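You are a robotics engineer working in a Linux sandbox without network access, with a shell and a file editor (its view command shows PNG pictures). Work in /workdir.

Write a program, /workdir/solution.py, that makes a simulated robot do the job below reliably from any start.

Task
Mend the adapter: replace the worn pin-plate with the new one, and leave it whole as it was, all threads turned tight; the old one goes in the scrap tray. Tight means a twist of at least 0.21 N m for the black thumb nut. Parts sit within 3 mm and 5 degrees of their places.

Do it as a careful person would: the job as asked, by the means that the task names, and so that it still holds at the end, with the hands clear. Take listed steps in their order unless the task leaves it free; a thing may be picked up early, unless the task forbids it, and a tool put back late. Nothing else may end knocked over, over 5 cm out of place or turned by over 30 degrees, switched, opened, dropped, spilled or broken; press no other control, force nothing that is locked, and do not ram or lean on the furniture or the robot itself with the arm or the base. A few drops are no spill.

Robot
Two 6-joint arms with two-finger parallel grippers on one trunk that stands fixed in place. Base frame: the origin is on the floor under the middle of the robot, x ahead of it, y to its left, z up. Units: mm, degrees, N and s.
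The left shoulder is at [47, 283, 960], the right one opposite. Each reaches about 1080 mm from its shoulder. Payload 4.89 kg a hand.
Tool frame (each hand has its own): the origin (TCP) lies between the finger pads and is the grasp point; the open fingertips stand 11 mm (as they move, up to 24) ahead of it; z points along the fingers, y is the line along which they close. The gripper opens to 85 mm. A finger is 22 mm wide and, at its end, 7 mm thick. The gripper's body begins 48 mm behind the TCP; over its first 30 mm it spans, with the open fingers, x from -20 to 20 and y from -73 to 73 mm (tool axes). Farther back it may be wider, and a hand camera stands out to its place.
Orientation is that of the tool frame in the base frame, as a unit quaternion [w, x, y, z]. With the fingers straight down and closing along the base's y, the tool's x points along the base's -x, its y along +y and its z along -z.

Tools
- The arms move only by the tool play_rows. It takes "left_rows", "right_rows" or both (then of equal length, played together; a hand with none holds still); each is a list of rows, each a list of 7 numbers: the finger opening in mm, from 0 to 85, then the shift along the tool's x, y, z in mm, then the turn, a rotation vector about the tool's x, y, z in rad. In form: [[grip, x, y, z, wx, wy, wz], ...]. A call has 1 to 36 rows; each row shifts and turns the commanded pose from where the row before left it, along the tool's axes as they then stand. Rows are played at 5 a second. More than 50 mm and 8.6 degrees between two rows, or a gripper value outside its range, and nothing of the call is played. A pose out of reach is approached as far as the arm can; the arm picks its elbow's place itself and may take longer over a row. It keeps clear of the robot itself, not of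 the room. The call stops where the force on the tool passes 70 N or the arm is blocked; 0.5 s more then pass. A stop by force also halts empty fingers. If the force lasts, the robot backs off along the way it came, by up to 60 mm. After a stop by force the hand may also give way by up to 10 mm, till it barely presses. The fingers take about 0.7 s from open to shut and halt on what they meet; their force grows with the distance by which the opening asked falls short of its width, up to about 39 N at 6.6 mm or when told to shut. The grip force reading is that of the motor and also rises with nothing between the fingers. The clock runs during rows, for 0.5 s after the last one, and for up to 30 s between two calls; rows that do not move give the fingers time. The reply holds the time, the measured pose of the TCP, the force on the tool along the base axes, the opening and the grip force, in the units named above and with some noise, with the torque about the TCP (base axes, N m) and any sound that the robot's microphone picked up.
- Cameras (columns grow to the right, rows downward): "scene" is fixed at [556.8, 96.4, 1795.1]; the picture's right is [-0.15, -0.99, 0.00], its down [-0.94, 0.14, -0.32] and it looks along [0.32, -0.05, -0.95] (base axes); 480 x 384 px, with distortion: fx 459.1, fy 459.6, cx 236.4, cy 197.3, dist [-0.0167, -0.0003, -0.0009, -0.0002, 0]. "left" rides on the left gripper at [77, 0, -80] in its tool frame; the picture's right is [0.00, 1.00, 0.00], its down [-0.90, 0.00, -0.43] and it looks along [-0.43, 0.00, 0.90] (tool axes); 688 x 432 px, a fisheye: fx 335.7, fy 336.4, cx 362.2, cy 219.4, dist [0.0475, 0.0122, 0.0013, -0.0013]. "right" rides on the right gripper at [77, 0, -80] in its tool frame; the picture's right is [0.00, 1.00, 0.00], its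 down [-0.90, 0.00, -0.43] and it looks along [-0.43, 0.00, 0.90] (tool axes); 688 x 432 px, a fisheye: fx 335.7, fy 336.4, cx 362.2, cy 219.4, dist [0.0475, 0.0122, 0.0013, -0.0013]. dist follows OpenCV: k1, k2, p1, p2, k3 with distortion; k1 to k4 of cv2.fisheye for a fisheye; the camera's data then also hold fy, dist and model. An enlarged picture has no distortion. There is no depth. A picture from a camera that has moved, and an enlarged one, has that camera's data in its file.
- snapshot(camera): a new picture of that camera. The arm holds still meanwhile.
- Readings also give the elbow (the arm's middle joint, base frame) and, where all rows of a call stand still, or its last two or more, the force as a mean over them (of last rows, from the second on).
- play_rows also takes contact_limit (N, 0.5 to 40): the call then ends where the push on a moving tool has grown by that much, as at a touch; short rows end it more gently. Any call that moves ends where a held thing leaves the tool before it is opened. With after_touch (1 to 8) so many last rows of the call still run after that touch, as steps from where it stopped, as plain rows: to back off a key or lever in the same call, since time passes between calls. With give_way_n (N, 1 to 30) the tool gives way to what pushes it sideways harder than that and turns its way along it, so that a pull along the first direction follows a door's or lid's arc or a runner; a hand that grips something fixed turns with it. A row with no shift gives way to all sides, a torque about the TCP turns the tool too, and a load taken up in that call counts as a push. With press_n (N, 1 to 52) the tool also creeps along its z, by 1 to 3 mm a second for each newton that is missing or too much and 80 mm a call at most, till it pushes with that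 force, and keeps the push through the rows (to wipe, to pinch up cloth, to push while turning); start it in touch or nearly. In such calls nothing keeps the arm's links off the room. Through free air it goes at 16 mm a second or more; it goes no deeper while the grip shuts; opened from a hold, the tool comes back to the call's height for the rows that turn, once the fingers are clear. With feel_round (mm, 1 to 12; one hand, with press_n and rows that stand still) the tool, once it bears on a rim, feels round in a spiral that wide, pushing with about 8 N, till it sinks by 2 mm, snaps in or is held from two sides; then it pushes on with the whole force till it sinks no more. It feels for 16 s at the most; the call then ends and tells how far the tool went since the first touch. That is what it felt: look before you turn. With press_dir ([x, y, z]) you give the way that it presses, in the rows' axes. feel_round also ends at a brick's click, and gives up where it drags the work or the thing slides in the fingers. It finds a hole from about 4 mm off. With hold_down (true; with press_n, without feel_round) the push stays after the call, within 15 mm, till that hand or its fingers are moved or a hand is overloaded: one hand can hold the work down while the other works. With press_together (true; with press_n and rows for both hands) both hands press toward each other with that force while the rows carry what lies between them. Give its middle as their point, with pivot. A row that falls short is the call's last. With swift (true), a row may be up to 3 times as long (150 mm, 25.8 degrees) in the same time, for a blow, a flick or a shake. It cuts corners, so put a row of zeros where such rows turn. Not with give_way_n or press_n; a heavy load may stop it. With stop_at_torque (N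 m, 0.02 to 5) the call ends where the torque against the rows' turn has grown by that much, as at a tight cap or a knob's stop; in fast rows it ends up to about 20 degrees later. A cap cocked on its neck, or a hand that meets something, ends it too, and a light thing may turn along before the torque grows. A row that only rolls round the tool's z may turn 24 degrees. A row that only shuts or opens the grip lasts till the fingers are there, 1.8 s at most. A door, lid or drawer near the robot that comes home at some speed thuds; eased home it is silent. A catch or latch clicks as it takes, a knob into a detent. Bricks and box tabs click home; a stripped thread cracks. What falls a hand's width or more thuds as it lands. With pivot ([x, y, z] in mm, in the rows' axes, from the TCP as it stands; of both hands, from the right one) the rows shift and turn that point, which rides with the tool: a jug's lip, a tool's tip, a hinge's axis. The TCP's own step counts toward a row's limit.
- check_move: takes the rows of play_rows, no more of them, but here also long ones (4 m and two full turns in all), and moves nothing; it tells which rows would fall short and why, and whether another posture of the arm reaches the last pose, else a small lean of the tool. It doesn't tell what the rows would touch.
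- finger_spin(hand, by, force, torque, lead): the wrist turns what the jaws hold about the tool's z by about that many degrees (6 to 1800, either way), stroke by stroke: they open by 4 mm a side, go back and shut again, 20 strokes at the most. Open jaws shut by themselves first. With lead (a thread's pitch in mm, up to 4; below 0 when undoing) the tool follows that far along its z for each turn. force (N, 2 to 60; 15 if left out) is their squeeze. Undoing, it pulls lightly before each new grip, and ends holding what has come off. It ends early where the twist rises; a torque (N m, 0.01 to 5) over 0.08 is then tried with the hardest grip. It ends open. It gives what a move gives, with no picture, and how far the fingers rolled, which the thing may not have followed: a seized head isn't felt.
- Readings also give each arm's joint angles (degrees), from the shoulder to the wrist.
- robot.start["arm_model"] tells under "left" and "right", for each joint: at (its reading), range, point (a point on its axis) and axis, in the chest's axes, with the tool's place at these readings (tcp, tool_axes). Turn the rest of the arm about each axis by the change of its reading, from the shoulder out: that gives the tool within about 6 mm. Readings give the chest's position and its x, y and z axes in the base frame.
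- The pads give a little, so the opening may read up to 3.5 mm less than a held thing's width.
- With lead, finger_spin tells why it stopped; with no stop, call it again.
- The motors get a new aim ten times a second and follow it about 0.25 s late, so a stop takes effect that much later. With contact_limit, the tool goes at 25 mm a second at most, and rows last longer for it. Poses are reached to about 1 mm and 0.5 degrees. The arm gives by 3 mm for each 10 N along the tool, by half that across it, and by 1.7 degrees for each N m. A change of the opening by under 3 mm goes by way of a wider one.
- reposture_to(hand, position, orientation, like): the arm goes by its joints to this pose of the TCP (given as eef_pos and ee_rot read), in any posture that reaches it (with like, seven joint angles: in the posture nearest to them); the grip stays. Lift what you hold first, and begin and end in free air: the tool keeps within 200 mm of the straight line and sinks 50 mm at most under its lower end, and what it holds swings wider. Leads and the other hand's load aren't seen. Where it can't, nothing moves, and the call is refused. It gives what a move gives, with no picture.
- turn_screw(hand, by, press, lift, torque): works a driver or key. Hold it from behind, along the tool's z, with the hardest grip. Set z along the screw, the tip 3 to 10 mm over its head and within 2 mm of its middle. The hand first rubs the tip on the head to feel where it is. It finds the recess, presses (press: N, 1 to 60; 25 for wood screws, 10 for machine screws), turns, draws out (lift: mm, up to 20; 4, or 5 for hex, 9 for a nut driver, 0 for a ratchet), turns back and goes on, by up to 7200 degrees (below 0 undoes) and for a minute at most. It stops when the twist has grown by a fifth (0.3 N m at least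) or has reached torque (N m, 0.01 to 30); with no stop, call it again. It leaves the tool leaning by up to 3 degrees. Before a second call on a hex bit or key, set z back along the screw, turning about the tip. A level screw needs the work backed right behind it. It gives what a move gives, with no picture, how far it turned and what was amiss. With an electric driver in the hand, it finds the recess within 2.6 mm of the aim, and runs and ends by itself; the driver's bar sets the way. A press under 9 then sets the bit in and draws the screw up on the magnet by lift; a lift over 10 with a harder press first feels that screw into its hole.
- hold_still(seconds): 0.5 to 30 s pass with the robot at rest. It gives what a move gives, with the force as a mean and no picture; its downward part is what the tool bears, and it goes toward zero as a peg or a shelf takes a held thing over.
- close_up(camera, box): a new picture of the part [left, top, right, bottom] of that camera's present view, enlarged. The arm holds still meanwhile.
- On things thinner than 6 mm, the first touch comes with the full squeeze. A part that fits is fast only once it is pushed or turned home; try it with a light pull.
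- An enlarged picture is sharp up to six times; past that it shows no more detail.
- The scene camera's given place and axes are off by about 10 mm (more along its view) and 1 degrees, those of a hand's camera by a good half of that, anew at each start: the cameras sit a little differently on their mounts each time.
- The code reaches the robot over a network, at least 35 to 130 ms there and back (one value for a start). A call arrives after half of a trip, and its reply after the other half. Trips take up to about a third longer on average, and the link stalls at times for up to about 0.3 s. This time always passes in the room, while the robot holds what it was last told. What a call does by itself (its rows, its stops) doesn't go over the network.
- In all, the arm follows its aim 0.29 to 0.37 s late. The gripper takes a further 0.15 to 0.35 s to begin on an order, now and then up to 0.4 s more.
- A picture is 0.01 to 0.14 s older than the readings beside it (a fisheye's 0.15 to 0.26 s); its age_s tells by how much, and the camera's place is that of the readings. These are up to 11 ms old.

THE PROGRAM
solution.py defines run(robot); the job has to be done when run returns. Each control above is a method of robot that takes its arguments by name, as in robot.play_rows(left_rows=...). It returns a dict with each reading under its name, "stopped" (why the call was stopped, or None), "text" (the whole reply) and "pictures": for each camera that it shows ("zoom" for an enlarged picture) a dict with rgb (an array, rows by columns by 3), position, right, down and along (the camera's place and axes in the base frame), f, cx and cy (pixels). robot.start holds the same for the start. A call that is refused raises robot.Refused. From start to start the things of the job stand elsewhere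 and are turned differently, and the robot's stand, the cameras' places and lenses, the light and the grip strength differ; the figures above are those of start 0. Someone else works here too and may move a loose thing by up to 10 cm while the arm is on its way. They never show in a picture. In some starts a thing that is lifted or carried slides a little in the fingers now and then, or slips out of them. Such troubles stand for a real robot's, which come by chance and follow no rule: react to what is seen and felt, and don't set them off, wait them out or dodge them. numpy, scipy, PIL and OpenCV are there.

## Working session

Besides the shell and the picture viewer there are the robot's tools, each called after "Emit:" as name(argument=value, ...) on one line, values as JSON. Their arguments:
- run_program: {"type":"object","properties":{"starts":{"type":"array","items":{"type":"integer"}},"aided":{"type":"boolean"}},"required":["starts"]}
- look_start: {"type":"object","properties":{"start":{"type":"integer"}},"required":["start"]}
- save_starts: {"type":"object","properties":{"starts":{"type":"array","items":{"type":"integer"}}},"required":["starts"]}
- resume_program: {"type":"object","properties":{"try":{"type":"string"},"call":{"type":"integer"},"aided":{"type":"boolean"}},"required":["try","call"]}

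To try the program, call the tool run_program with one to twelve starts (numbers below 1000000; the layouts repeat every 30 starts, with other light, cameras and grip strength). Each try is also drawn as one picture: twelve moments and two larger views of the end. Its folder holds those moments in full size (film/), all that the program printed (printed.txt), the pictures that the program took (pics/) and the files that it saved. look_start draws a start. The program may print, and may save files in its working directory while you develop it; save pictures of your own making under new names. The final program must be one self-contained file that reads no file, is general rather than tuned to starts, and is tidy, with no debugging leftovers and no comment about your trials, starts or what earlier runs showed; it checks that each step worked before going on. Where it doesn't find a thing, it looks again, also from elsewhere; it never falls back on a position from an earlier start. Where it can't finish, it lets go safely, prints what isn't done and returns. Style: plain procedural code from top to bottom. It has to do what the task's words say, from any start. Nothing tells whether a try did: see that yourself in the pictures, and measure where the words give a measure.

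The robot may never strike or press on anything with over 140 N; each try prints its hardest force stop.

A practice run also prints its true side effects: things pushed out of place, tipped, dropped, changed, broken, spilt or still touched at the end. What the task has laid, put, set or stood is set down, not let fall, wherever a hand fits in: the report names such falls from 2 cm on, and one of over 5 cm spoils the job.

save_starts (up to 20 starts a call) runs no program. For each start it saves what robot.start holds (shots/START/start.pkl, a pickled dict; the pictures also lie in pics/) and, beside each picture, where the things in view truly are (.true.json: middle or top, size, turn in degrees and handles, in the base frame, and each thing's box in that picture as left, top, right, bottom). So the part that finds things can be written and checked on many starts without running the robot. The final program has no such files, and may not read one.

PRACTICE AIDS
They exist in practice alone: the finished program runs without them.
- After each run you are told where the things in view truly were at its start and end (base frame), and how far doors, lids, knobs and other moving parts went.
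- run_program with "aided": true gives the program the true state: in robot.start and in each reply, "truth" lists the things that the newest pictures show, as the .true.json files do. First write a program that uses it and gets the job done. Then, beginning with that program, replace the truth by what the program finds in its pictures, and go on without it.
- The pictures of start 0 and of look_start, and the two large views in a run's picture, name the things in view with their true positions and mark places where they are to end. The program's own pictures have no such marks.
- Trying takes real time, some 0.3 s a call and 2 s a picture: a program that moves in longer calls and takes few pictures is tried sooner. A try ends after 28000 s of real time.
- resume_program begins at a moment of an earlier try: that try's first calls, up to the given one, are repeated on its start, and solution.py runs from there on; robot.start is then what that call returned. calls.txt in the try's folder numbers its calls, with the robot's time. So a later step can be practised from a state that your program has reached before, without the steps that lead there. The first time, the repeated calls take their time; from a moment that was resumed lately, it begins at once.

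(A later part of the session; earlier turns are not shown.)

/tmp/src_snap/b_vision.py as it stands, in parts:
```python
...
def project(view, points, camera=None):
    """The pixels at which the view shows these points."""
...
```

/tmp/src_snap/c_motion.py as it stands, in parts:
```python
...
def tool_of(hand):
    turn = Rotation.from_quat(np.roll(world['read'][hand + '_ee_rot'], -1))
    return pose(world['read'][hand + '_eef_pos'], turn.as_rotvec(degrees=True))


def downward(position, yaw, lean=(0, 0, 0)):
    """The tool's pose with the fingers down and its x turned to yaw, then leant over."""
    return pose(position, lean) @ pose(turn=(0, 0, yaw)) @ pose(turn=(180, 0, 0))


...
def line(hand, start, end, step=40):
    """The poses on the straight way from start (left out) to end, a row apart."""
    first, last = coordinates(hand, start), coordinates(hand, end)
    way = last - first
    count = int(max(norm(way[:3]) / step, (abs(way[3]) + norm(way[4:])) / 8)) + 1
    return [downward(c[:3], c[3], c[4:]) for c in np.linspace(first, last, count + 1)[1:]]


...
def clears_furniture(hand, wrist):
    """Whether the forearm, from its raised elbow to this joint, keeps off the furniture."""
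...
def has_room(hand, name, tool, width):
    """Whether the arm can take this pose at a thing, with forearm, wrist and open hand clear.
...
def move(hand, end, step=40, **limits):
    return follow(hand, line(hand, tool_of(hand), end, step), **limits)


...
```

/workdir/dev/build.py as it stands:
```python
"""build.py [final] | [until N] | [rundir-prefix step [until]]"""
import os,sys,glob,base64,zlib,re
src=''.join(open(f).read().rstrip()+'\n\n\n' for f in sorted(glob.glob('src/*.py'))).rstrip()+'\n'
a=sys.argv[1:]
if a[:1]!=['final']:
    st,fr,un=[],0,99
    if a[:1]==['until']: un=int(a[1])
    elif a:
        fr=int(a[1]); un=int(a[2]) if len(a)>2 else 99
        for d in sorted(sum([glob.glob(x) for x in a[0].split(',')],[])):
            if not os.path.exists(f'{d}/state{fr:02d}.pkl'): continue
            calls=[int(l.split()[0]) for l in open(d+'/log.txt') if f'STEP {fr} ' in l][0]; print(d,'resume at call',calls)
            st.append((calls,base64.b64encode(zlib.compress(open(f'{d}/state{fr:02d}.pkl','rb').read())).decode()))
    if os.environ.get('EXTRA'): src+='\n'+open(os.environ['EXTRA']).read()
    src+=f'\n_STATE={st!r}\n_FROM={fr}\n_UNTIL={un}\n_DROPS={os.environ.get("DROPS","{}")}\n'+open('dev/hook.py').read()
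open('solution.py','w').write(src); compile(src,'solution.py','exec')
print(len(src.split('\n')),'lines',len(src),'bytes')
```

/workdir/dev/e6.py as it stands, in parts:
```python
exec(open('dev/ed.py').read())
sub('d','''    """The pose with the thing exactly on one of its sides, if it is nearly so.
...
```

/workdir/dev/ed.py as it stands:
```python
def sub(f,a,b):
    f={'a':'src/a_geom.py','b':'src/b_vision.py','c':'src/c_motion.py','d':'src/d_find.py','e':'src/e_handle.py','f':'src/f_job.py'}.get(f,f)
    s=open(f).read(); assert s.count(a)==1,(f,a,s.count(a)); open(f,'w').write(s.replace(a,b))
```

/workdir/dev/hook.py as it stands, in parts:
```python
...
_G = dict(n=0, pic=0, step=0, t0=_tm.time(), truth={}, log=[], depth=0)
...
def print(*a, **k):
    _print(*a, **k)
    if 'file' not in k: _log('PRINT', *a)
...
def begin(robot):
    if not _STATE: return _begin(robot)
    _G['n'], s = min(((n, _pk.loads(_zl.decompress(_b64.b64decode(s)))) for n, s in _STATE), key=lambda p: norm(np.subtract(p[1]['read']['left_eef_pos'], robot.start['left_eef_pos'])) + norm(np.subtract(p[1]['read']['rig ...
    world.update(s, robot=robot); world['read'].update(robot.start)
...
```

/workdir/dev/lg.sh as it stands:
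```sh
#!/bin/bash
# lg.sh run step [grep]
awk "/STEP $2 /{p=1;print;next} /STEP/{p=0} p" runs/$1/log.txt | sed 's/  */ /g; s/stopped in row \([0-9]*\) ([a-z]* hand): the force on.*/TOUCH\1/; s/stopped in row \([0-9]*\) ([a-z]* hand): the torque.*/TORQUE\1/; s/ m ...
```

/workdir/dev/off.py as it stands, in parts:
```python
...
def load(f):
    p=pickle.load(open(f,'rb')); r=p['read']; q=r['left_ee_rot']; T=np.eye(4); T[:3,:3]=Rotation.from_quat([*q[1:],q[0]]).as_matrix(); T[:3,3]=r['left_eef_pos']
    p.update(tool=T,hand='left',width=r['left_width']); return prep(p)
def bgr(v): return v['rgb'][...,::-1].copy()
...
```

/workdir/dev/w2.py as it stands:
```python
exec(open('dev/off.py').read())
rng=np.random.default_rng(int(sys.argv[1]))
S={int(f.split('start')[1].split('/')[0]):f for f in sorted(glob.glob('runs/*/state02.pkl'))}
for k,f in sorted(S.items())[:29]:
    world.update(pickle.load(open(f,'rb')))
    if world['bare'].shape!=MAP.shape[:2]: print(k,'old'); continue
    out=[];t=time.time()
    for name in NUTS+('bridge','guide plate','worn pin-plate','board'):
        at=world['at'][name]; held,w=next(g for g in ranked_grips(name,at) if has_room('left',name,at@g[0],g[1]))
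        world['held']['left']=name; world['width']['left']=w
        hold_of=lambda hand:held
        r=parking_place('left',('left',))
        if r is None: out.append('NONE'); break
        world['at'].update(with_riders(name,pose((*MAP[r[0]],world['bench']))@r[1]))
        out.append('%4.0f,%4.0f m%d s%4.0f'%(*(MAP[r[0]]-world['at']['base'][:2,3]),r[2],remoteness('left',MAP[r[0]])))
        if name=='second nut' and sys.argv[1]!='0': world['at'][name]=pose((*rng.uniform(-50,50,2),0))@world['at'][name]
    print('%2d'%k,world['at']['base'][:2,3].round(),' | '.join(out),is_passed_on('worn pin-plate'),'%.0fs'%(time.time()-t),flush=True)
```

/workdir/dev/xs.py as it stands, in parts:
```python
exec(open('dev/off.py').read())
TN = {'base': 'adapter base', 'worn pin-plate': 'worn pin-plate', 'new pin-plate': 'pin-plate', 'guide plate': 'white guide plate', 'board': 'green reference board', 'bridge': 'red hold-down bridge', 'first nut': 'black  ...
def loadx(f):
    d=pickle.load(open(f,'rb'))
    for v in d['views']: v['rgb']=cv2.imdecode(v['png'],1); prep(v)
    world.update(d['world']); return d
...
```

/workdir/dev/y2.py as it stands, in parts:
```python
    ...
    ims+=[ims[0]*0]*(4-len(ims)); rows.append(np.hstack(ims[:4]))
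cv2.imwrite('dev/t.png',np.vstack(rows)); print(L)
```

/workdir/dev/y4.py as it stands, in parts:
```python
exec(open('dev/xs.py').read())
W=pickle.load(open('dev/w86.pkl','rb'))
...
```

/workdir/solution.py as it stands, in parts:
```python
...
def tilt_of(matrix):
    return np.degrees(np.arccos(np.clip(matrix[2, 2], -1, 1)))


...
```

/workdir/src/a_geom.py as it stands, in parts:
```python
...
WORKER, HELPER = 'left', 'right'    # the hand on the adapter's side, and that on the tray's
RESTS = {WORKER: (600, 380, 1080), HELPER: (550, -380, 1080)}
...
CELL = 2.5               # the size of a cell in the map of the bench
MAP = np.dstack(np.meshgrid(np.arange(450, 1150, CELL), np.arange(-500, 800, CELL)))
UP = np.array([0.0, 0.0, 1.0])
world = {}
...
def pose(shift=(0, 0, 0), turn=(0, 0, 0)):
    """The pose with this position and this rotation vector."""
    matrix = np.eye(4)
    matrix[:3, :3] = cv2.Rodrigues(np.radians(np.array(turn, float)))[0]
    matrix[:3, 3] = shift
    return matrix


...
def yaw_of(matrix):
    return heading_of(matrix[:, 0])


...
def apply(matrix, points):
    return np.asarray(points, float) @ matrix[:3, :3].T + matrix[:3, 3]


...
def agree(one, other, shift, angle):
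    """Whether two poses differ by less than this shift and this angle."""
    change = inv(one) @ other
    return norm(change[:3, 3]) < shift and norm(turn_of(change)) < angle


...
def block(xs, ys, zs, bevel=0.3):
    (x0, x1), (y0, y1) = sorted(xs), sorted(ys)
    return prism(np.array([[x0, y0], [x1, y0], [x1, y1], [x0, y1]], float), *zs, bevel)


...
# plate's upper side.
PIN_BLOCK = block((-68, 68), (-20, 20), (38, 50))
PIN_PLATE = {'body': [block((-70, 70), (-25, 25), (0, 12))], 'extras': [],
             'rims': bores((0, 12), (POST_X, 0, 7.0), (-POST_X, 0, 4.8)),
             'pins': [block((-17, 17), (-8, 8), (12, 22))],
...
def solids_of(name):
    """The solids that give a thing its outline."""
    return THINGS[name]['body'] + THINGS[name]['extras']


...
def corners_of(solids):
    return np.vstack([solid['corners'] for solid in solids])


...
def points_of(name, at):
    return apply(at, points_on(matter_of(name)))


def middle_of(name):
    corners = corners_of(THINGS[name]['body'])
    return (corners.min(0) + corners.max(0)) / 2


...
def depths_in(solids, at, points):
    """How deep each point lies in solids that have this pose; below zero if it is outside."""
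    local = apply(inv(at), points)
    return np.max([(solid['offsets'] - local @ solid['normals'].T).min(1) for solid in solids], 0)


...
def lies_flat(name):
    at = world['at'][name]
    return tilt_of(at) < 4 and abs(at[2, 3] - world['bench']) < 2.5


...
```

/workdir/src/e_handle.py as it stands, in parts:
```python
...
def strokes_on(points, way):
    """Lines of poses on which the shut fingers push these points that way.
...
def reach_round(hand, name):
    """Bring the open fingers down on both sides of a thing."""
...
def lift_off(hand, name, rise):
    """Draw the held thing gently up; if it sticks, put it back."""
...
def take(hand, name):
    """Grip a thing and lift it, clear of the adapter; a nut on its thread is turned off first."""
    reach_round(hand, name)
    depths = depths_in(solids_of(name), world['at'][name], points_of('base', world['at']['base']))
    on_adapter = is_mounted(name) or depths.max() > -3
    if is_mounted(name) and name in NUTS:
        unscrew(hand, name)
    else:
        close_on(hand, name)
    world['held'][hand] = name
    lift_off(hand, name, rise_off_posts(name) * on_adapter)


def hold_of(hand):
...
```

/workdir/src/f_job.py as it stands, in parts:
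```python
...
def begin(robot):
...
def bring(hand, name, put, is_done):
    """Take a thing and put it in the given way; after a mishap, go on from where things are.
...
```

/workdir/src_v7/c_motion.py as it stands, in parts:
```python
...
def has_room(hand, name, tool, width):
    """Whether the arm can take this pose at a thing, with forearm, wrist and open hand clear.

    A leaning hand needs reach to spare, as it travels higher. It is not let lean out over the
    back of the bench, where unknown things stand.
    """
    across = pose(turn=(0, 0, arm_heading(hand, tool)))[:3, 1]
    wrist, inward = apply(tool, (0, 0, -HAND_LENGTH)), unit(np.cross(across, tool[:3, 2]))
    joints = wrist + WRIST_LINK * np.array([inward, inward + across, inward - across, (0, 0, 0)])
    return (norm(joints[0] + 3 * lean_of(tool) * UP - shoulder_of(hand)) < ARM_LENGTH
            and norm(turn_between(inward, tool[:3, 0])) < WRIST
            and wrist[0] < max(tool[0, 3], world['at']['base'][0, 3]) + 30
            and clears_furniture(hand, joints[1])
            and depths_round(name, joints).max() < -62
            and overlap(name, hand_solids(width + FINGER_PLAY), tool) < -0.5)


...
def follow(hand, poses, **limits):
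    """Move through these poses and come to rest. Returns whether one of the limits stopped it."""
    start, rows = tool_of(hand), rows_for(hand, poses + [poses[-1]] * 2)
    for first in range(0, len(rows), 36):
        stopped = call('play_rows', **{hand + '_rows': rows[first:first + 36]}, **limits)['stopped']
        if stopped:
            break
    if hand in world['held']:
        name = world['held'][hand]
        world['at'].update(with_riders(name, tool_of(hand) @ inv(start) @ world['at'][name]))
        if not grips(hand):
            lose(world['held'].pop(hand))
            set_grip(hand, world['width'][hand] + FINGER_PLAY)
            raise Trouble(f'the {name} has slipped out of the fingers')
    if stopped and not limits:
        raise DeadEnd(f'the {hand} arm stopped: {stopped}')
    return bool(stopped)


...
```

View /workdir/runs/043_start86/film.png

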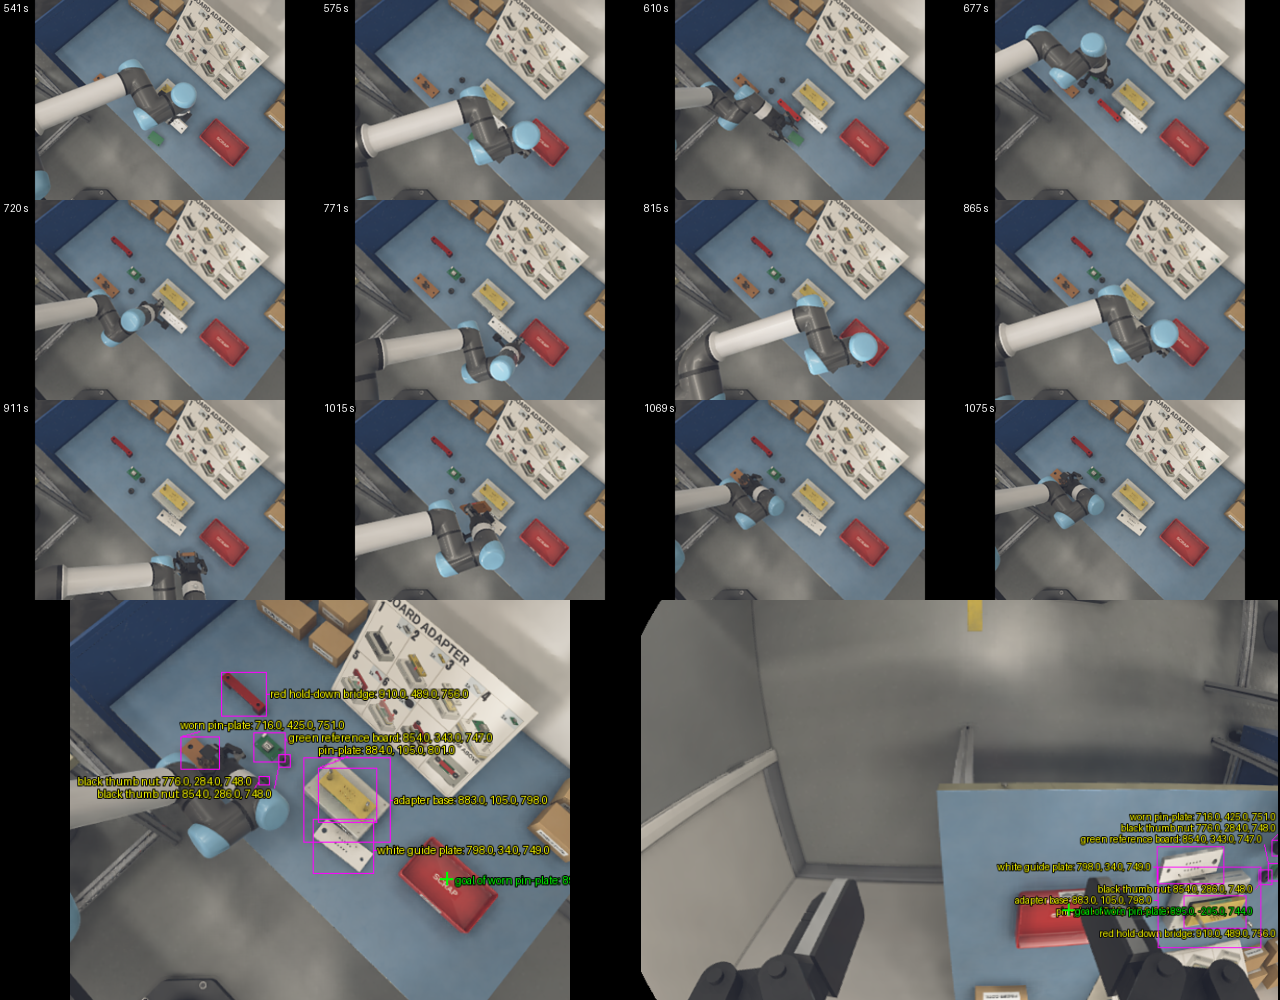

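```bash
cd /workdir && cat > dev/y6.py <<'EOF'
exec(open('dev/xs.py').read())
world.update(pickle.load(open('runs/043_start86/state10.pkl','rb')))
A=dict(world['at']); d=loadx('runs/043_start86/x084.pkl'); B=world['at']['base']
ims=[]
for v in d['views']:
    xs,zs=np.meshgrid(np.arange(-100,100,.25),np.arange(50,-10,-.25))
    px=project(v,apply(B,np.c_[xs.ravel(),np.full(xs.size,61.),zs.ravel()])).reshape(*xs.shape,2).astype(np.float32)
    im=cv2.remap(bgr(v),px,None,cv2.INTER_CUBIC)
    for x in range(-100,100,20): cv2.putText(im,str(x),((x+100)*4,12),0,.4,(0,0,255)); cv2.line(im,((x+100)*4,0),((x+100)*4,30),(0,0,255))
    for z in range(0,50,10): cv2.putText(im,str(z),(0,(50-z)*4),0,.4,(0,0,255)); cv2.line(im,(0,(50-z)*4),(40,(50-z)*4),(0,0,255))
    ims.append(im)
cv2.imwrite('dev/t.png',np.vstack([np.hstack(ims[:2]),np.hstack(ims[2:]),cv2.resize(np.hstack([bgr(v) for v in d['views'][1:3]]),(1600,502))]))
print(apply(inv(B),apply(A['guide plate'],corners_of(solids_of('guide plate')))))
T=downward((708.5,-131.2,917.6),225.1,(33.2,-32.9,0)); print('wrist',apply(T,(0,0,-242)),world['read']['right_eef_pos'])
world['at']=A; n='guide plate'; P=points_of(n,A[n]); mid=apply(A[n],middle_of(n))[:2]
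for yaw in range(0,360,90):
    way=pose(turn=(yaw_of(A[n])+yaw)*UP)[:3,0]
    ahead = ((P[:, :2] - mid) @ way[:2]).max() + 70
    column, row = ((mid + ahead * way[:2] - MAP[0, 0]) / CELL).astype(int)
    print(way,world['bare'][row:row + 4, column:column + 4].any(),[[int(has_room('left',n,t,-11)) for t in s] for s in strokes_on(P,way)])
EOF
python dev/y6.py; grep -n "^ *39[3-6] " runs/043_start86/log.txt | cut -c1-400
```

```text
[[-138.5    53.5     0.56]
 [   1.46   66.92    0.56]
 [  -3.73  121.08    0.56]
 [-143.69  107.65    0.56]
 [-138.5    53.5    10.56]
 [   1.46   66.92   10.56]
 [  -3.73  121.08   10.56]
 [-143.69  107.65   10.56]]
wrist [ 584.45 -256.38 1083.44] [549.2, -380.0, 1080.0]
[-0.09  1.    0.  ] True [[1, 1, 0, 0], [1, 1, 0, 0], [0, 0, 0, 0], [0, 0, 0, 0], [1, 1, 1, 1], [1, 1, 1, 1], [1, 1, 0, 0], [1, 1, 0, 0], [0, 1, 0, 0], [1, 1, 0, 0]]
[-1.   -0.09  0.  ] True [[0, 0, 1, 1], [0, 0, 0, 0], [0, 0, 1, 1], [0, 0, 0, 0], [0, 0, 0, 1], [0, 0, 0, 1], [0, 0, 1, 1], [0, 0, 0, 1], [0, 0, 1, 1], [0, 0, 1, 1]]
[ 0.09 -1.    0.  ] True [[0, 0, 0, 0], [0, 0, 0, 0], [1, 1, 1, 1], [1, 1, 1, 1], [0, 0, 0, 0], [0, 0, 0, 0], [0, 0, 0, 0], [0, 0, 0, 0], [0, 0, 0, 0], [0, 0, 0, 0]]
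[1.   0.09 0.  ] False [[1, 0, 0, 0], [1, 1, 1, 0], [1, 1, 0, 0], [1, 1, 0, 0], [1, 0, 0, 0], [1, 1, 1, 0], [0, 0, 0, 0], [1, 1, 0, 0], [0, 0, 0, 0], [1, 0, 0, 0]]
179: 393  907.5    move release l 5 [708.6, -131.4, 842.7] [225.1  33.2 -32.9] q 87.7 F [1.3, 0.0, -0.6] Mz -0.01 w 61.1
180: 395  909.3    travel hover l 36 [708.5, -131.2, 917.6] [225.1  33.2 -32.9] q 87.7 F [-0.9, 0.3, -1.0] Mz 0.01 w 61.1
181: 396  911.5    travel hover l 7 [720.6, -114.6, 854.3] [219.7  34.5 -34.6] q 80.4 F [0.1, 0.7, -0.1] Mz 0.03 w 61.1
182: 396  911.5 PRINT Trying again: the left arm has fallen short.
```

View /workdir/dev/t.png

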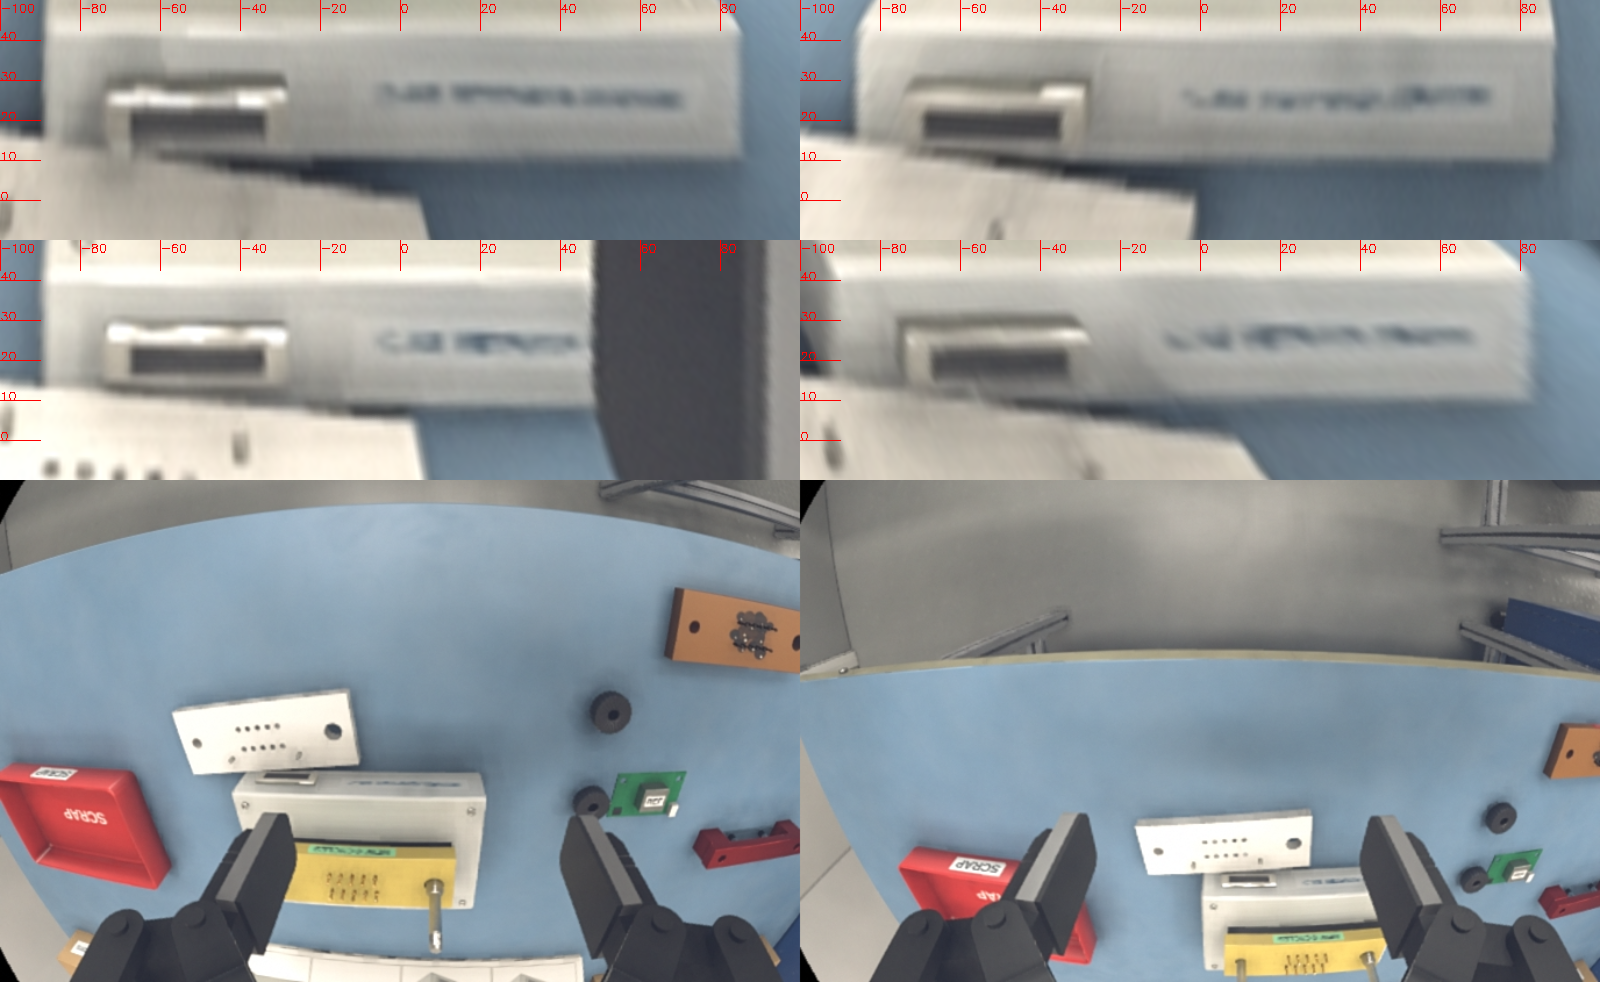

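```bash
cd /workdir && cat > dev/e7.py <<'EOF'
exec(open('dev/ed.py').read())
sub('a',"PIN_BLOCK = block((-68, 68), (-20, 20), (38, 50))\n","PIN_BLOCK = block((-68, 68), (-20, 20), (38, 50))\nUNDER_SOCKET = block((-78, -24), (50, 64), (-3, 14))\n")
sub('e','''    """Grip a thing and lift it, clear of the adapter; a nut on its thread is turned off first."""
    reach_round(hand, name)
    depths = depths_in(solids_of(name), world['at'][name], points_of('base', world['at']['base']))
    on_adapter''','''    """Grip a thing and lift it, clear of the adapter.

    A nut on its thread is turned off first, and what lies under the socket is drawn out.
    """
    reach_round(hand, name)
    at, base = world['at'][name], world['at']['base']
    depths = depths_in(solids_of(name), at, points_of('base', base))
    on_adapter''')
sub('e','''    world['held'][hand] = name
    lift_off(''','''    world['held'][hand] = name
    if depths_in([UNDER_SOCKET], base, points_of(name, at)).max() > 0:
        move(hand, pose(8 * base[:3, 1] + UP) @ tool_of(hand), 2, contact_limit=8)
    lift_off(''')
sub('c','''            and clears_furniture(hand, joints[1])
''','''            and norm(wrist - RESTS[HELPER if hand == WORKER else WORKER]) > 210
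            and clears_furniture(hand, joints[1])
''')
sub('c','''        if stopped:
            break
    if hand in''','''        if stopped or not agree(tool_of(hand), poses[:first + 36][-1], 30, 20):
            break
    if hand in''')
EOF
python dev/e7.py; cat > dev/extra7.py <<'EOF'
def run(robot):
    begin(robot); _G['step'] = 7
    def steps():
        n = 'guide plate'
        bring(WORKER, n, park, lambda n: lies_flat(n) and norm((world['at'][n] - world['at']['base'])[:2, 3]) > 135)
        world['at'][n] = world['at'][n] @ pose(2 * middle_of(n), (180, 0, 0))
        bring(WORKER, n, park, lies_flat)
        bring(WORKER, n, fit, is_fitted)
        bring(WORKER, 'board', fit, is_fitted)
    try: steps()
    except Trouble as t: print('STOP', t)
_search = search
def search(hand, name):
    _G['searches'] = _G.get('searches', 0) + 1
    if _G['searches'] > 9: raise SystemExit
    return _search(hand, name)
EOF
export OMP_NUM_THREADS=1; python dev/y4.py 0; EXTRA=dev/extra7.py python dev/build.py runs/039_start86 8 12; cat dev/b_p3_?.txt | wc -l; grep -h BAD dev/b_p3_?.txt
```

```text
   bridge tip [ 0.  0. 20.] 24 [763.33 149.6  784.23  89.39   0.    -0.     0.  ] 0.3
     park [802.5 492.5 740.1] 0.0 50 [802.5  492.5  784.23  90.     0.     0.     0.  ] unrest 0.0
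  no grip
   worn pin-plate tip [7.78 0.   2.46] 50 [707.95 396.71 764.55  89.95  45.    -0.04   0.  ] 9.3
  no park
018_start26/x015 169.16501030433488 169 0.37847889103670695
   guide plate tip [-40.   0.   7.] 54 [770.19 -14.83 769.25  87.48   0.23  10.83   0.  ] 1.7
     park [915.   297.5  759.13] 180.0 42 [955.   297.5  772.46 180.     0.     0.     0.  ] unrest 13.335205078125
   guide plate tip [-3.46  0.    3.  ] 54 [908.3  297.5  773.74 180.     0.   -30.     0.  ] 7.8
     park [725.     0.   811.43] 90.00000000000001 25 [725.    14.61 818.13 270.   -60.     0.     0.  ] unrest 1.1368683772161603e-13
   guide plate tip [-5.73  0.   10.93] 54 [725.   -21.09 823.3  270.    30.     0.     0.  ] 0.7
     park [717.5  -60.   741.13] 0.0 50 [717.5  -48.13 762.22 270.   -60.     0.     0.  ] unrest 0.0
runs/039_start86 resume at call 251
1785 lines 92143 bytes
81
```

Emit:
resume_program(try="039_start86", call=251, aided=true)

```text
start 86: the program ran to its end; ended at 1064 s after 208 calls; force stops 0; side effects: none; picture: runs/044_start86/film.png
truly, at the start (base frame, mm): pin-plate middle [853.0, 435.0, 751.0], turned -12.0 degrees; white guide plate middle [885.0, 105.0, 811.0], turned -90.0 degrees; green reference board middle [885.0, 105.0, 819.0], turned -90.0 degrees; red hold-down bridge middle [885.0, 105.0, 828.0], turned -90.0 degrees; black thumb nut middle [885.0, 161.0, 852.0], turned -90.0 degrees; black thumb nut middle [885.0, 49.0, 852.0], turned -90.0 degrees; worn pin-plate middle [885.0, 105.0, 801.0], turned -90.0 degrees; scrap tray top [895.0, -205.0, 744.0], turned -90.0 degrees; white weighing cup middle [410.0, 710.0, 930.0], turned 0.0 degrees; scrap tray middle [895.0, -205.0, 757.0], turned -90.0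 degrees
truly, at the end (base frame, mm): pin-plate middle [885.0, 105.0, 801.0], turned -90.0 degrees; white guide plate middle [884.0, 105.0, 811.0], turned -90.0 degrees; green reference board middle [884.0, 104.0, 819.0], turned -90.0 degrees; red hold-down bridge middle [802.0, 492.0, 756.0], turned -90.0 degrees; black thumb nut middle [854.0, 286.0, 748.0], turned -162.0 degrees; black thumb nut middle [777.0, 292.0, 748.0], turned -160.0 degrees; worn pin-plate middle [710.0, 395.0, 751.0], turned -90.0 degrees; scrap tray top [895.0, -205.0, 744.0], turned -90.0 degrees; adapter base middle [883.0, 105.0, 798.0], turned -90.0 degrees; adapter leaflet middle [1169.0, 125.0, 873.0], turned -93.0 degrees; scrap tray middle [895.0, -205.0, 757.0], turned -90.0 degrees; carton of heat sleeves middle [1175.0, 425.0, 762.0], turned -88.0 degrees
Trying again: the fingers cannot get at the guide plate.
Trying again: the guide plate has slipped out of the fingers.
Trying again: the guide plate has slipped out of the fingers.
```

```bash
cd /workdir; for s in 8 9 10 11; do bash dev/lg.sh 044_start86 $s . 170| grep -v "views_round\|FIT.*adopt\|check:\|align\|release\|travel hover\|set_down" ; done | tail -n +19; cat dev/b_p3_?.txt | wc -l; grep -h BAD dev/b_p3_?.txt
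```

```text
 317 714.2 lower l 9 [803.0 493.9 796.9] [89.8 -0.7 0.2] q -106.4 F [-0.5 0.4 -1.9] Mz 0.01 w 24.1
 318 717.2 lower l 23 [802.5 493.1 788.4] [89.8 -0.4 0.2] q -106.1 F [-0.1 -0.5 0.4] Mz -0.03 w 24.1 TOUCH12
 321 729.4 travel push_free l 36 [794.7 118.9 793.4] [270.6 0.3 -29.7] q 103.6 F [-0.1 -0.4 -0.5] Mz 0.02 w 0.1
 322 730.3 travel push_free l 1 [794.7 118.9 793.6] [270.6 0.3 -29.7] q 103.6 F [0.2 1.0 0.9] Mz 0.02 w 0.1
 323 733.3 push_free l 11 [795.2 119.6 767.1] [270.6 0.3 -29.7] q 103.5 F [-1.1 0.1 -0.6] Mz 0.02 w 0.1
 324 741.2 push_free l 36 [796.5 51.3 766.6] [270.6 0.3 -30.2] q 108.3 F [-0.1 0.4 0.7] Mz -0.02 w 0.1
 325 742.9 push_free l 5 [796.1 51.6 792.5] [270.6 0.3 -30.2] q 108.3 F [-0.1 0.6 -0.1] Mz -0.01 w 0.1
 325 742.9 PRINT Trying again: the fingers cannot get at the guide plate.
 337 760.7 EXAMINE 052 guide plate [811.79 32.76] True [803.51 -31.28 746.04] yaw 99 tilt 0 e 0.73 ([806.0 -30.0 749.0] -80.0 0) 16s
 337 760.7 STEP 9 bring left guide plate wall 341
 342 790.6 reach_round l 9 [808.4 -43.5 763.8] [279.7 -44.6 -7.9] q 119.9 F [0.0 0.0 -0.6] Mz -0.03 w 65.1
 344 794.4 set_grip close_on l 3 [807.2 -43.3 765.2] [279.3 -44.4 -7. ] q 119.3 F [-0.4 -0.1 2.0] Mz -0.01 w 54.0
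 345 796.5 take l 7 [799.3 -43.7 765.9] [279.4 -44.4 -7.2] q 119.5 F [-0.6 0.0 -1.3] Mz 0.02 w 54.0
 346 803.0 lower l 29 [799.8 -43.4 872.4] [279.4 -44.4 -7.2] q 119.4 F [1.3 -0.7 -1.1] Mz 0.0 w 54.0
 347 811.4 travel park l 36 [741.5 204.5 837.8] [ 90. -45.2 -0.1] q -100.7 F [-1.2 -0.4 -1.1] Mz 0.01 w 54.0
 348 812.3 travel park l 1 [741.6 204.5 837.9] [ 90. -45.2 -0.1] q -100.7 F [-0.3 0.2 -0.7] Mz 0.04 w 54.0
 349 812.3 FIT 062 measure_held guide plate 0.94 1 [ 741.57 190.16 850.27 55.91 87.39 -154.55] d [-0.12 -0.76 0.2 -0.28 -0.21 0.32] ([741.0 188.0 851.0] 10.0 90)
 352 816.8 lower l 10 [739.7 203.1 806.6] [ 90. -45.2 -0.1] q -100.6 F [-0.4 0.2 -1.0] Mz -0.01 w 54.0
 353 820.0 lower l 23 [739.2 204.1 797.3] [ 90.1 -45.3 -0. ] q -100.7 F [-0.2 0.1 0.1] Mz 0.01 w 54.0 TOUCH13
 361 838.5 reach_round l 9 [739.1 164.4 816.8] [266.8 44.8 -2.5] q 116.6 F [-1.0 -0.7 0.7] Mz -0.03 w 65.5
 363 841.8 set_grip close_on l 3 [738.6 164.2 818.0] [267.3 45.4 -2.2] q 117.6 F [0.2 -0.9 -1.0] Mz -0.02 w 53.8
 364 843.5 lower l 5 [738.7 164.6 826.2] [267.3 45.2 -2.2] q 117.5 F [0.3 -0.3 -1.0] Mz 0.0 w 53.8
 365 849.0 travel park l 36 [729.1 154.2 930.3] [169.7 45. -1.1] q 21.2 F [0.5 -0.3 -0.2] Mz 0.01 w 0.0 heard: thud stopped in row 24 (left hand): the held thing left the
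 366 851.1 set_grip follow l 3 [729.3 154.4 930.4] [169.9 45.1 -1.1] q 21.5 F [-0.1 -0.2 0.5] Mz 0.01 w 64.8
 366 851.1 PRINT Trying again: the guide plate has slipped out of the fingers.
 378 866.4 EXAMINE 071 guide plate [740.41 168.35] True [778.67 269.79 759.42] yaw 29 tilt 167 e 0.77 ([781.0 271.0 754.0] -151.0 167) 13s
 384 891.8 reach_round l 9 [802.5 280.4 773.7] [212.5 -3.1 25.1] q 31.5 F [0.2 0.3 0.5] Mz 0.0 w 64.8
 385 894.2 set_grip close_on l 3 [802.5 280.4 773.7] [212.5 -3.1 25.1] q 31.4 F [0.6 0.0 0.4] Mz 0.02 w 54.3
 386 895.9 lower l 5 [802.7 280.4 781.9] [212.5 -3. 25. ] q 31.4 F [0.1 0.8 -1.3] Mz -0.04 w 54.3
 387 904.2 travel park l 36 [740.6 148.7 933.7] [ 90. -60.1 0. ] q -102.1 F [-0.1 0.3 -1.1] Mz 0.0 w 54.3
 388 906.2 travel park l 6 [741.3 148.8 876.3] [ 90. -59.9 0. ] q -102.1 F [0.5 0.4 -0.6] Mz -0.03 w 54.3
 389 906.2 FIT 080 measure_held guide plate 0.97 1 [741.18 142.51 849.55 54.85 -88.44 -26.85] d [-0.36 -0.32 -0.01 0.14 0.01 -0.23] ([741.0 132.0 850.0] 169.0 90)
 392 910.7 lower l 10 [739.5 149.5 846.0] [ 89.7 -60.3 -0.2] q -102.5 F [0.2 0.2 -0.4] Mz -0.01 w 54.3
 393 914.0 lower l 23 [739.4 149.0 835.8] [ 89.7 -60.3 -0.2] q -102.5 F [-0.9 -0.9 0.3] Mz 0.0 w 54.3 TOUCH14
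 401 932.9 reach_round l 9 [738.1 115.2 818.0] [267.7 45. -2.1] q 121.8 F [-0.7 0.2 0.0] Mz 0.03 w 65.2
 402 935.3 set_grip close_on l 3 [738.3 115.1 817.8] [267.8 45.1 -2.1] q 121.8 F [-0.4 -0.1 1.0] Mz -0.02 w 54.2
 403 937.0 lower l 5 [737.6 116.2 825.7] [267.8 44.9 -2.1] q 121.8 F [0.3 -0.8 -1.0] Mz -0.03 w 54.2
 404 944.9 travel park l 36 [748.5 94.1 881.6] [90. 44.6 -0.2] q -54.7 F [1.3 0.8 0.1] Mz -0.01 w 0.1 stopped in row 36 (left hand): the held thing left the tool; the com
 405 947.0 set_grip follow l 3 [748.9 94.5 881.2] [90.1 44.8 -0. ] q -54.7 F [0.0 0.3 0.2] Mz 0.02 w 65.0
 405 947.0 PRINT Trying again: the guide plate has slipped out of the fingers.
 417 964.0 EXAMINE 089 guide plate [748.45 101.43] True [762.14 106.49 745.34] yaw -77 tilt 0 e 0.82 ([764.0 107.0 749.0] 103.0 0) 15s
 417 964.0 STEP 10 bring left guide plate wall 637
 422 991.1 reach_round l 9 [758.7 128.0 762.4] [102.9 0.1 -0.1] q -64.6 F [0.2 0.4 0.4] Mz -0.03 w 65.0
 423 993.1 set_grip close_on l 3 [758.7 128.1 762.6] [102.7 0.1 -0.1] q -64.7 F [-1.1 0.4 0.0] Mz -0.01 w 53.6
 424 994.8 lower l 5 [758.4 128.0 770.4] [102.7 0.3 -0.1] q -64.7 F [0.2 0.0 -1.0] Mz -0.01 w 53.6
 427 1002.2 FIT 100 measure_held guide plate 0.97 1 [883.87 103.85 862.36 -4.07 0.26 89.67] d [-0.49 -0.44 -2.84 0.01 3.65 -0.12] ([884.0 106.0 871.0] -90.0 4)
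 431 1008.4 lower l 36 [884.3 81.5 878.1] [269.8 3.9 -0. ] q 104.5 F [0.8 1.2 -1.0] Mz 0.02 w 53.6 TOUCH6
 432 1018.8 feel_down slide_on l 3 [885.6 81.9 836.4] [268.4 3.3 0.4] q 103.0 F [-0.2 0.6 0.4] Mz -0.01 w 53.6 the left tool went since the first touch: [0.3 0.4 -32.4] s
 433 1018.8 FIT 101 measure_held guide plate 0.96 1 [886.03 103.27 812.53 -0.29 0.38 88.37] d [-0.01 -0.02 0.01 0.01 0.03 -0. ] ([886.0 104.0 821.0] -91.0 1)
 434 1018.8 FIT 102 measure_held guide plate 0.95 1 [886.03 103.27 812.53 -0.28 0.38 88.37] d [ 0.01 0. -0. 0. -0. 0. ] ([886.0 104.0 821.0] -91.0 1)
 438 1026.3 lower l 19 [884.7 81.6 828.2] [270. 3.6 0.2] q 104.6 F [0.4 0.2 -0.9] Mz 0.05 w 53.6 TOUCH13
 441 1029.8 STEP 11 bring left board wall 708
 447 1041.8 reach_round l 9 [850.9 345.3 767.3] [89.8 -0. -0.2] q -94.5 F [1.1 -0.2 0.3] Mz 0.0 w 33.0
 448 1043.7 set_grip close_on l 3 [851.0 345.2 767.4] [89.8 0.4 0.1] q -94.4 F [-0.6 -0.3 0.1] Mz 0.0 w 21.8
 449 1045.4 lower l 5 [850.8 345.1 775.3] [89.8 0.4 0.1] q -94.4 F [-0.4 0.0 0.1] Mz 0.01 w 21.8
 453 1054.3 FIT 106 measure_held board 0.89 1 [885.28 104.9 828.61 0.23 -0.01 89.88] d [-0.18 0.25 -3.32 -0. -0.4 0.04] ([885.0 106.0 834.0] -90.0 1)
 456 1060.8 lower l 17 [885.9 103.8 844.2] [269.7 -1.3 0. ] q 101.6 F [1.0 -1.0 0.9] Mz 0.03 w 21.8 TOUCH15
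 459 1064.2 END wall 745
107
018_start10/x016             board           BAD None 11s
```

```bash
cd /workdir && python -c "
exec(open('dev/ed.py').read()); sub('e','margin + 30 * (tilt_of(stood) > 45))','margin * (1.5 if tilt_of(stood) > 45 else 1))')"; export OMP_NUM_THREADS=1; (timeout 100 python dev/y4.py 0 | head -7) & timeout 100 python dev/w2.py 0 | tail -12 | cut -c1-220; wait; python dev/build.py final; awk 'length>100' solution.py; python -m pyflakes solution.py 2>&1 | head; diff dev/final_v7.py solution.py
```

```text
   bridge tip [ 0.  0. 20.] 24 [763.33 149.6  784.23  89.39   0.    -0.     0.  ] 0.3
     park [802.5 492.5 740.1] 0.0 50 [802.5  492.5  784.23  90.     0.     0.     0.  ] unrest 0.0
  no grip
   worn pin-plate tip [7.78 0.   2.46] 50 [707.95 396.71 764.55  89.95  45.    -0.04   0.  ] 7.4
     park [723.26 -51.74 810.1 ] 90.00000000000001 25 [714.45 -60.55 817.23 225.    31.82 -31.82   0.  ] unrest 0.0
   worn pin-plate tip [ 7.46  0.   10.93] 50 [738.44 -36.56 820.9   45.   -21.21  21.21   0.  ] 0.3
     park [ 717.5 -122.5  740.1] 0.0 50 [ 717.5  -111.7   761.57  270.    -60.     -0.      0.  ] unrest 0.0
17 [835. 155.]  -43, 233 m50 s-132 |   37, 245 m50 s -52 | -120, 273 m50 s-127 | -140, -15 m50 s-171 | -150,-205 m50 s -83 |  -30, 333 m50 s -67 True 2s
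18 [885. 105.]  -30, 180 m50 s -59 |  -47, 257 m50 s -85 | -120, 162 m50 s-144 | -135, 352 m50 s -48 | -155,-148 m50 s -51 |  -12, 355 m50 s -45 True 2s
19 [885. 155.]  -28, 255 m50 s -67 | -108, 262 m50 s-138 | -173, 152 m50 s-203 | -135, -38 m50 s-112 | -170,-228 m50 s -45 |  -30, 355 m50 s -45 True 2s
20 [885. 105.]  -50, 170 m50 s -77 |  -57, 250 m50 s -95 | -127, 150 m50 s-148 | -147, 340 m50 s -60 | -152,-145 m50 s -50 |  -22, 347 m50 s -53 True 2s
21 [885. 105.] -105, 138 m50 s-123 | -160, 198 m50 s-190 | -120,   3 m50 s -94 |   12, 370 m50 s -26 | -165,-185 m50 s -37 | -170, 368 m50 s -32 True 2s
22 [885. 105.]  -30, 180 m50 s -59 | -110, 180 m50 s-137 | -120,  45 m50 s-110 | -140, 315 m50 s -85 | -155,-148 m50 s -51 | -182, 175 m35 s-207 True 3s
23 [885. 105.]  -30, 180 m50 s -59 | -108, 162 m50 s-131 |  -88, 297 m50 s-103 | -135,  27 m50 s-117 | -165,-163 m50 s -50 | -165, 242 m42 s-158 True 3s
24 [885. 105.]  -30, 180 m50 s -59 | -110, 180 m50 s-137 | -120,  45 m50 s-110 | -153,-145 m50 s -50 | -183,  20 m25 s-158 | -175, 397 m42 s  -3 True 5s
26 [885. 105.]  -30, 180 m50 s -59 | -110, 180 m50 s-137 | -122,  45 m50 s-112 | -152,-145 m50 s -50 | -175, 290 m42 s-110 | -100, 255 m25 s-137 False 4s
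27 [835. 205.]  -87, 180 m50 s-177 |  -52, 258 m50 s-141 | -165, 180 m50 s-220 |   40, 328 m50 s -42 | -150,-150 m50 s-141 | -125, 335 m50 s -65 True 2s
28 [885. 105.]  -80, 153 m50 s-102 | -120, 225 m50 s-154 | -158,  95 m50 s-162 |  -98, 360 m50 s -40 | -155,-147 m50 s -51 | -183, 290 m35 s-110 True 3s
29 [835. 105.] -110, 128 m50 s-174 |   38, 268 m50 s -51 |  -37, 358 m50 s -42 | -135,  -7 m50 s-148 | -150,-197 m50 s -57 | -122, 348 m50 s -52 True 2s
1667 lines 73513 bytes
python3.13: No module named pyflakes
106,107c106,107
<     """The shortest rotation vector that takes one direction to the other."""
<     normal = np.cross(one, other)
---
>     """The shortest rotation vector that takes one direction to the other; down to up, about x."""
>     normal = np.cross(one, other) + (1e-8, 0, 0)
166,167c166,168
< # that the fingers can take across their y; slant: how it leans when it stands on end;
< # dark: where it is black.
---
> # that the fingers can take across their y; slant: how it leans when it is set on end (the bridge
> # stands so, the board tips over right way up); dark: where it is black; pins: what stands on a
> # plate's upper side.
168a170
> UNDER_SOCKET = block((-78, -24), (50, 64), (-3, 14))
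170a173
>              'pins': [block((-17, 17), (-8, 8), (12, 22))],
184a188
>                     'pins': [rod((x, -15.5), 2, (10, 18)) for x in (28, -28)],
192c196,197
<               'seat': (0, 0, 72), 'entry': 8, 'holds': [(pose((0, -2, 7.6)), (24, 22, 12))]},
---
>               'seat': (0, 0, 72), 'entry': 8, 'slant': 0.38,
>               'holds': [(pose((0, -2, 7.6)), (24, 22, 12)), (pose((0, 0, 0.8)), (68, 44, 1.6))]},
224c229
<     return TRAY_SHELL if name == 'scrap tray' else solids_of(name)
---
>     return TRAY_SHELL if name == 'scrap tray' else solids_of(name) + THINGS[name].get('pins', [])
607a613
>             and norm(wrist - RESTS[HELPER if hand == WORKER else WORKER]) > 210
640c646
<         if stopped:
---
>         if stopped or not agree(tool_of(hand), poses[:first + 36][-1], 30, 20):
934c940,941
<     the picture. Another colour tells little where the thing may be hidden.
---
>     the picture. Another colour tells little where the thing may be hidden. The board tells
>     little of its plate, as it may have come off.
947a955,956
>     if name == carrier_of('board'):
>         signs[coloured(shades, THINGS['board']['colours'])] = 0.3
964a974,985
> def pin_evidence(views, name, at):
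>     """How many more views show the pins of a plate at this pose than show a plain face there."""
>     pins, votes = apply(at, points_on(THINGS[name]['pins'])), 0
>     for view in views:
>         seen = in_sight(view, pins, {**world['at'], name: at})
>         if seen.mean() > 0.25:
>             grey, pixels = np.log(view['smooth'].sum(2) + 0.1), project(view, pins[seen])
>             relief = np.abs(grey - cv2.GaussianBlur(grey, (0, 0), 2))
>             votes += np.sign(map_coordinates(relief, pixels.T[::-1], order=1).mean() - 0.012)
>     return votes
> 
> 
972c993,995
<         return -colour_evidence(views, name, placed(values))
---
>         at = placed(values)
>         sunk = world['bench'] - apply(at, corners_of(solids_of(name)))[:, 2].min()
>         return 100 * max(sunk, 0) - colour_evidence(views, name, at)
980c1003
<     best = min(np.c_[middles, random.uniform(-1, 1, middles.shape) * (30, 40, 180)], key=loss)
---
>     best = min(np.c_[middles, random.uniform(-1, 1, middles.shape) * (45, 40, 180)], key=loss)
1004,1009c1027
<     """The pose with the thing exactly on one of its sides, if it is nearly so.
< 
<     A plate's outline is the same from both sides; it is taken to lie right way up.
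<     """
<     if 'plate' in name and tilt_of(at) > 100:
<         at = at @ pose(2 * middle_of(name), (180, 0, 0))
---
>     """The pose with the thing exactly on one of its sides, if it is nearly so."""
1029c1047,1048
<         return (max(colour_evidence(views, name, at), 0) * sum(edge_evidence(views, name, at) - 0.4)
---
>         return (max(colour_evidence(views, name, at), 0)
>                 * np.logaddexp(0, sum(edge_evidence(views, name, at) - 0.4) / 20)
1041a1061,1063
>     if 'pins' in THINGS[name]:
>         at = max(at, at @ pose(2 * middle_of(name), (180, 0, 0)),
>                  key=lambda side: pin_evidence(views, name, side) + side[2, 2] / 3)
1115c1137,1140
<     """The thing's direction that is up when it is set down with this grip: upright, else on end."""
---
>     """The thing's direction that is up when it is set down with this grip.
> 
>     It is set upright, else on end, else upside down.
>     """
1118c1143
<     return next((up for up in (UP, unit(slant + along), unit(slant - along))
---
>     return next((up for up in (UP, unit(slant + along), unit(slant - along), -UP)
1124c1149
<     holds = THINGS[name]['holds']
---
>     holds, own = THINGS[name]['holds'], points_on(solids_of(name))
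1132c1157,1158
<         if lean_of(at @ box @ turned) > 62:
---
>         shallow = box @ turned @ pose(-fingertip(width) * UP)
>         if lean_of(at @ shallow) > 62 or depths_in(finger_solids(width), shallow, own).max() > 0.5:
1141c1167
<                 if abs(shift) <= length / 2 and missed < 0.72:
---
>                 if abs(shift) <= length / 2 and missed < 0.79:
1213,1214c1239,1240
< def best_grip(hand, name):
<     """The tool's pose on a thing, and the width there, that is best as room and reach allow."""
---
> def free_grips(hand, name):
>     """The tool's poses on a thing, and the widths there, that room and reach allow; best first."""
1219c1245,1250
<             return held, width
---
>             yield held, width
> 
> 
> def best_grip(hand, name):
>     for grip in free_grips(hand, name):
>         return grip
1222a1254,1262
> def first_to_take(hand, name):
>     """The thing itself or, if the fingers cannot get at it, a loose part that hems it in."""
>     own = KDTree(points_of(name, world['at'][name]))
>     near = [other for other, at in others_than(name).items()
>             if 'holds' in THINGS[other] and not is_mounted(other)
>             and own.query(points_of(other, at))[0].min() < 30]
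>     return next((part for part in [name] + near if near and any(free_grips(hand, part))), name)
> 
> 
1274c1314,1317
<     """Grip a thing and lift it, clear of the adapter; a nut on its thread is turned off first."""
---
>     """Grip a thing and lift it, clear of the adapter.
> 
>     A nut on its thread is turned off first, and what lies under the socket is drawn out.
>     """
1276c1319,1320
<     depths = depths_in(solids_of(name), world['at'][name], points_of('base', world['at']['base']))
---
>     at, base = world['at'][name], world['at']['base']
>     depths = depths_in(solids_of(name), at, points_of('base', base))
1282a1327,1328
>     if depths_in([UNDER_SOCKET], base, points_of(name, at)).max() > 0:
>         move(hand, pose(8 * base[:3, 1] + UP) @ tool_of(hand), 2, contact_limit=8)
1310c1356
<     if abs(height) > 3:
---
>     if abs(height) > 3 or unrest(name, place) > 5:
1328,1329c1374,1376
<         free = free_cells(name, turned, hands, margin + 30 * (tilt_of(stood) > 45))
<         later = [grip for grip in ranked_grips(name, turned)[:10] if way_up(name, *grip) is UP]
---
>         free = free_cells(name, turned, hands, margin * (1.5 if tilt_of(stood) > 45 else 1))
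>         later = [grip for grip in ranked_grips(name, turned)[:10]
>                  if way_up(name, *grip)[2] >= min(stood[2, 2] + 0.95, 1)]
1547c1594
<     A board that has come off its pins is laid aside first.
---
>     A board that has come off its pins, or a part that is in the way, is laid aside first.
1555c1602
<                     take(hand, 'board')
---
>                     take(hand, first_to_take(hand, 'board'))
1559c1606
<                     take(hand, name)
---
>                     take(hand, first_to_take(hand, name))
1563c1610
<                 park(hand, 'board')
---
>                 park(hand, world['held'][hand])
```

```bash
cd /workdir && cat dev/w2.py; cp solution.py dev/final_v8.py; rm -rf src_v8; cp -r src src_v8
```

```text
exec(open('dev/off.py').read())
rng=np.random.default_rng(int(sys.argv[1]))
S={int(f.split('start')[1].split('/')[0]):f for f in sorted(glob.glob('runs/*/state02.pkl'))}
for k,f in sorted(S.items())[:29]:
    world.update(pickle.load(open(f,'rb')))
    if world['bare'].shape!=MAP.shape[:2]: print(k,'old'); continue
    out=[];t=time.time()
    for name in NUTS+('bridge','guide plate','worn pin-plate','board'):
        at=world['at'][name]; held,w=next(g for g in ranked_grips(name,at) if has_room('left',name,at@g[0],g[1]))
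        world['held']['left']=name; world['width']['left']=w
        hold_of=lambda hand:held
        r=parking_place('left',('left',))
        if r is None: out.append('NONE'); break
        world['at'].update(with_riders(name,pose((*MAP[r[0]],world['bench']))@r[1]))
        out.append('%4.0f,%4.0f m%d s%4.0f'%(*(MAP[r[0]]-world['at']['base'][:2,3]),r[2],remoteness('left',MAP[r[0]])))
        if name=='second nut' and sys.argv[1]!='0': world['at'][name]=pose((*rng.uniform(-50,50,2),0))@world['at'][name]
    print('%2d'%k,world['at']['base'][:2,3].round(),' | '.join(out),is_passed_on('worn pin-plate'),'%.0fs'%(time.time()-t),flush=True)
```

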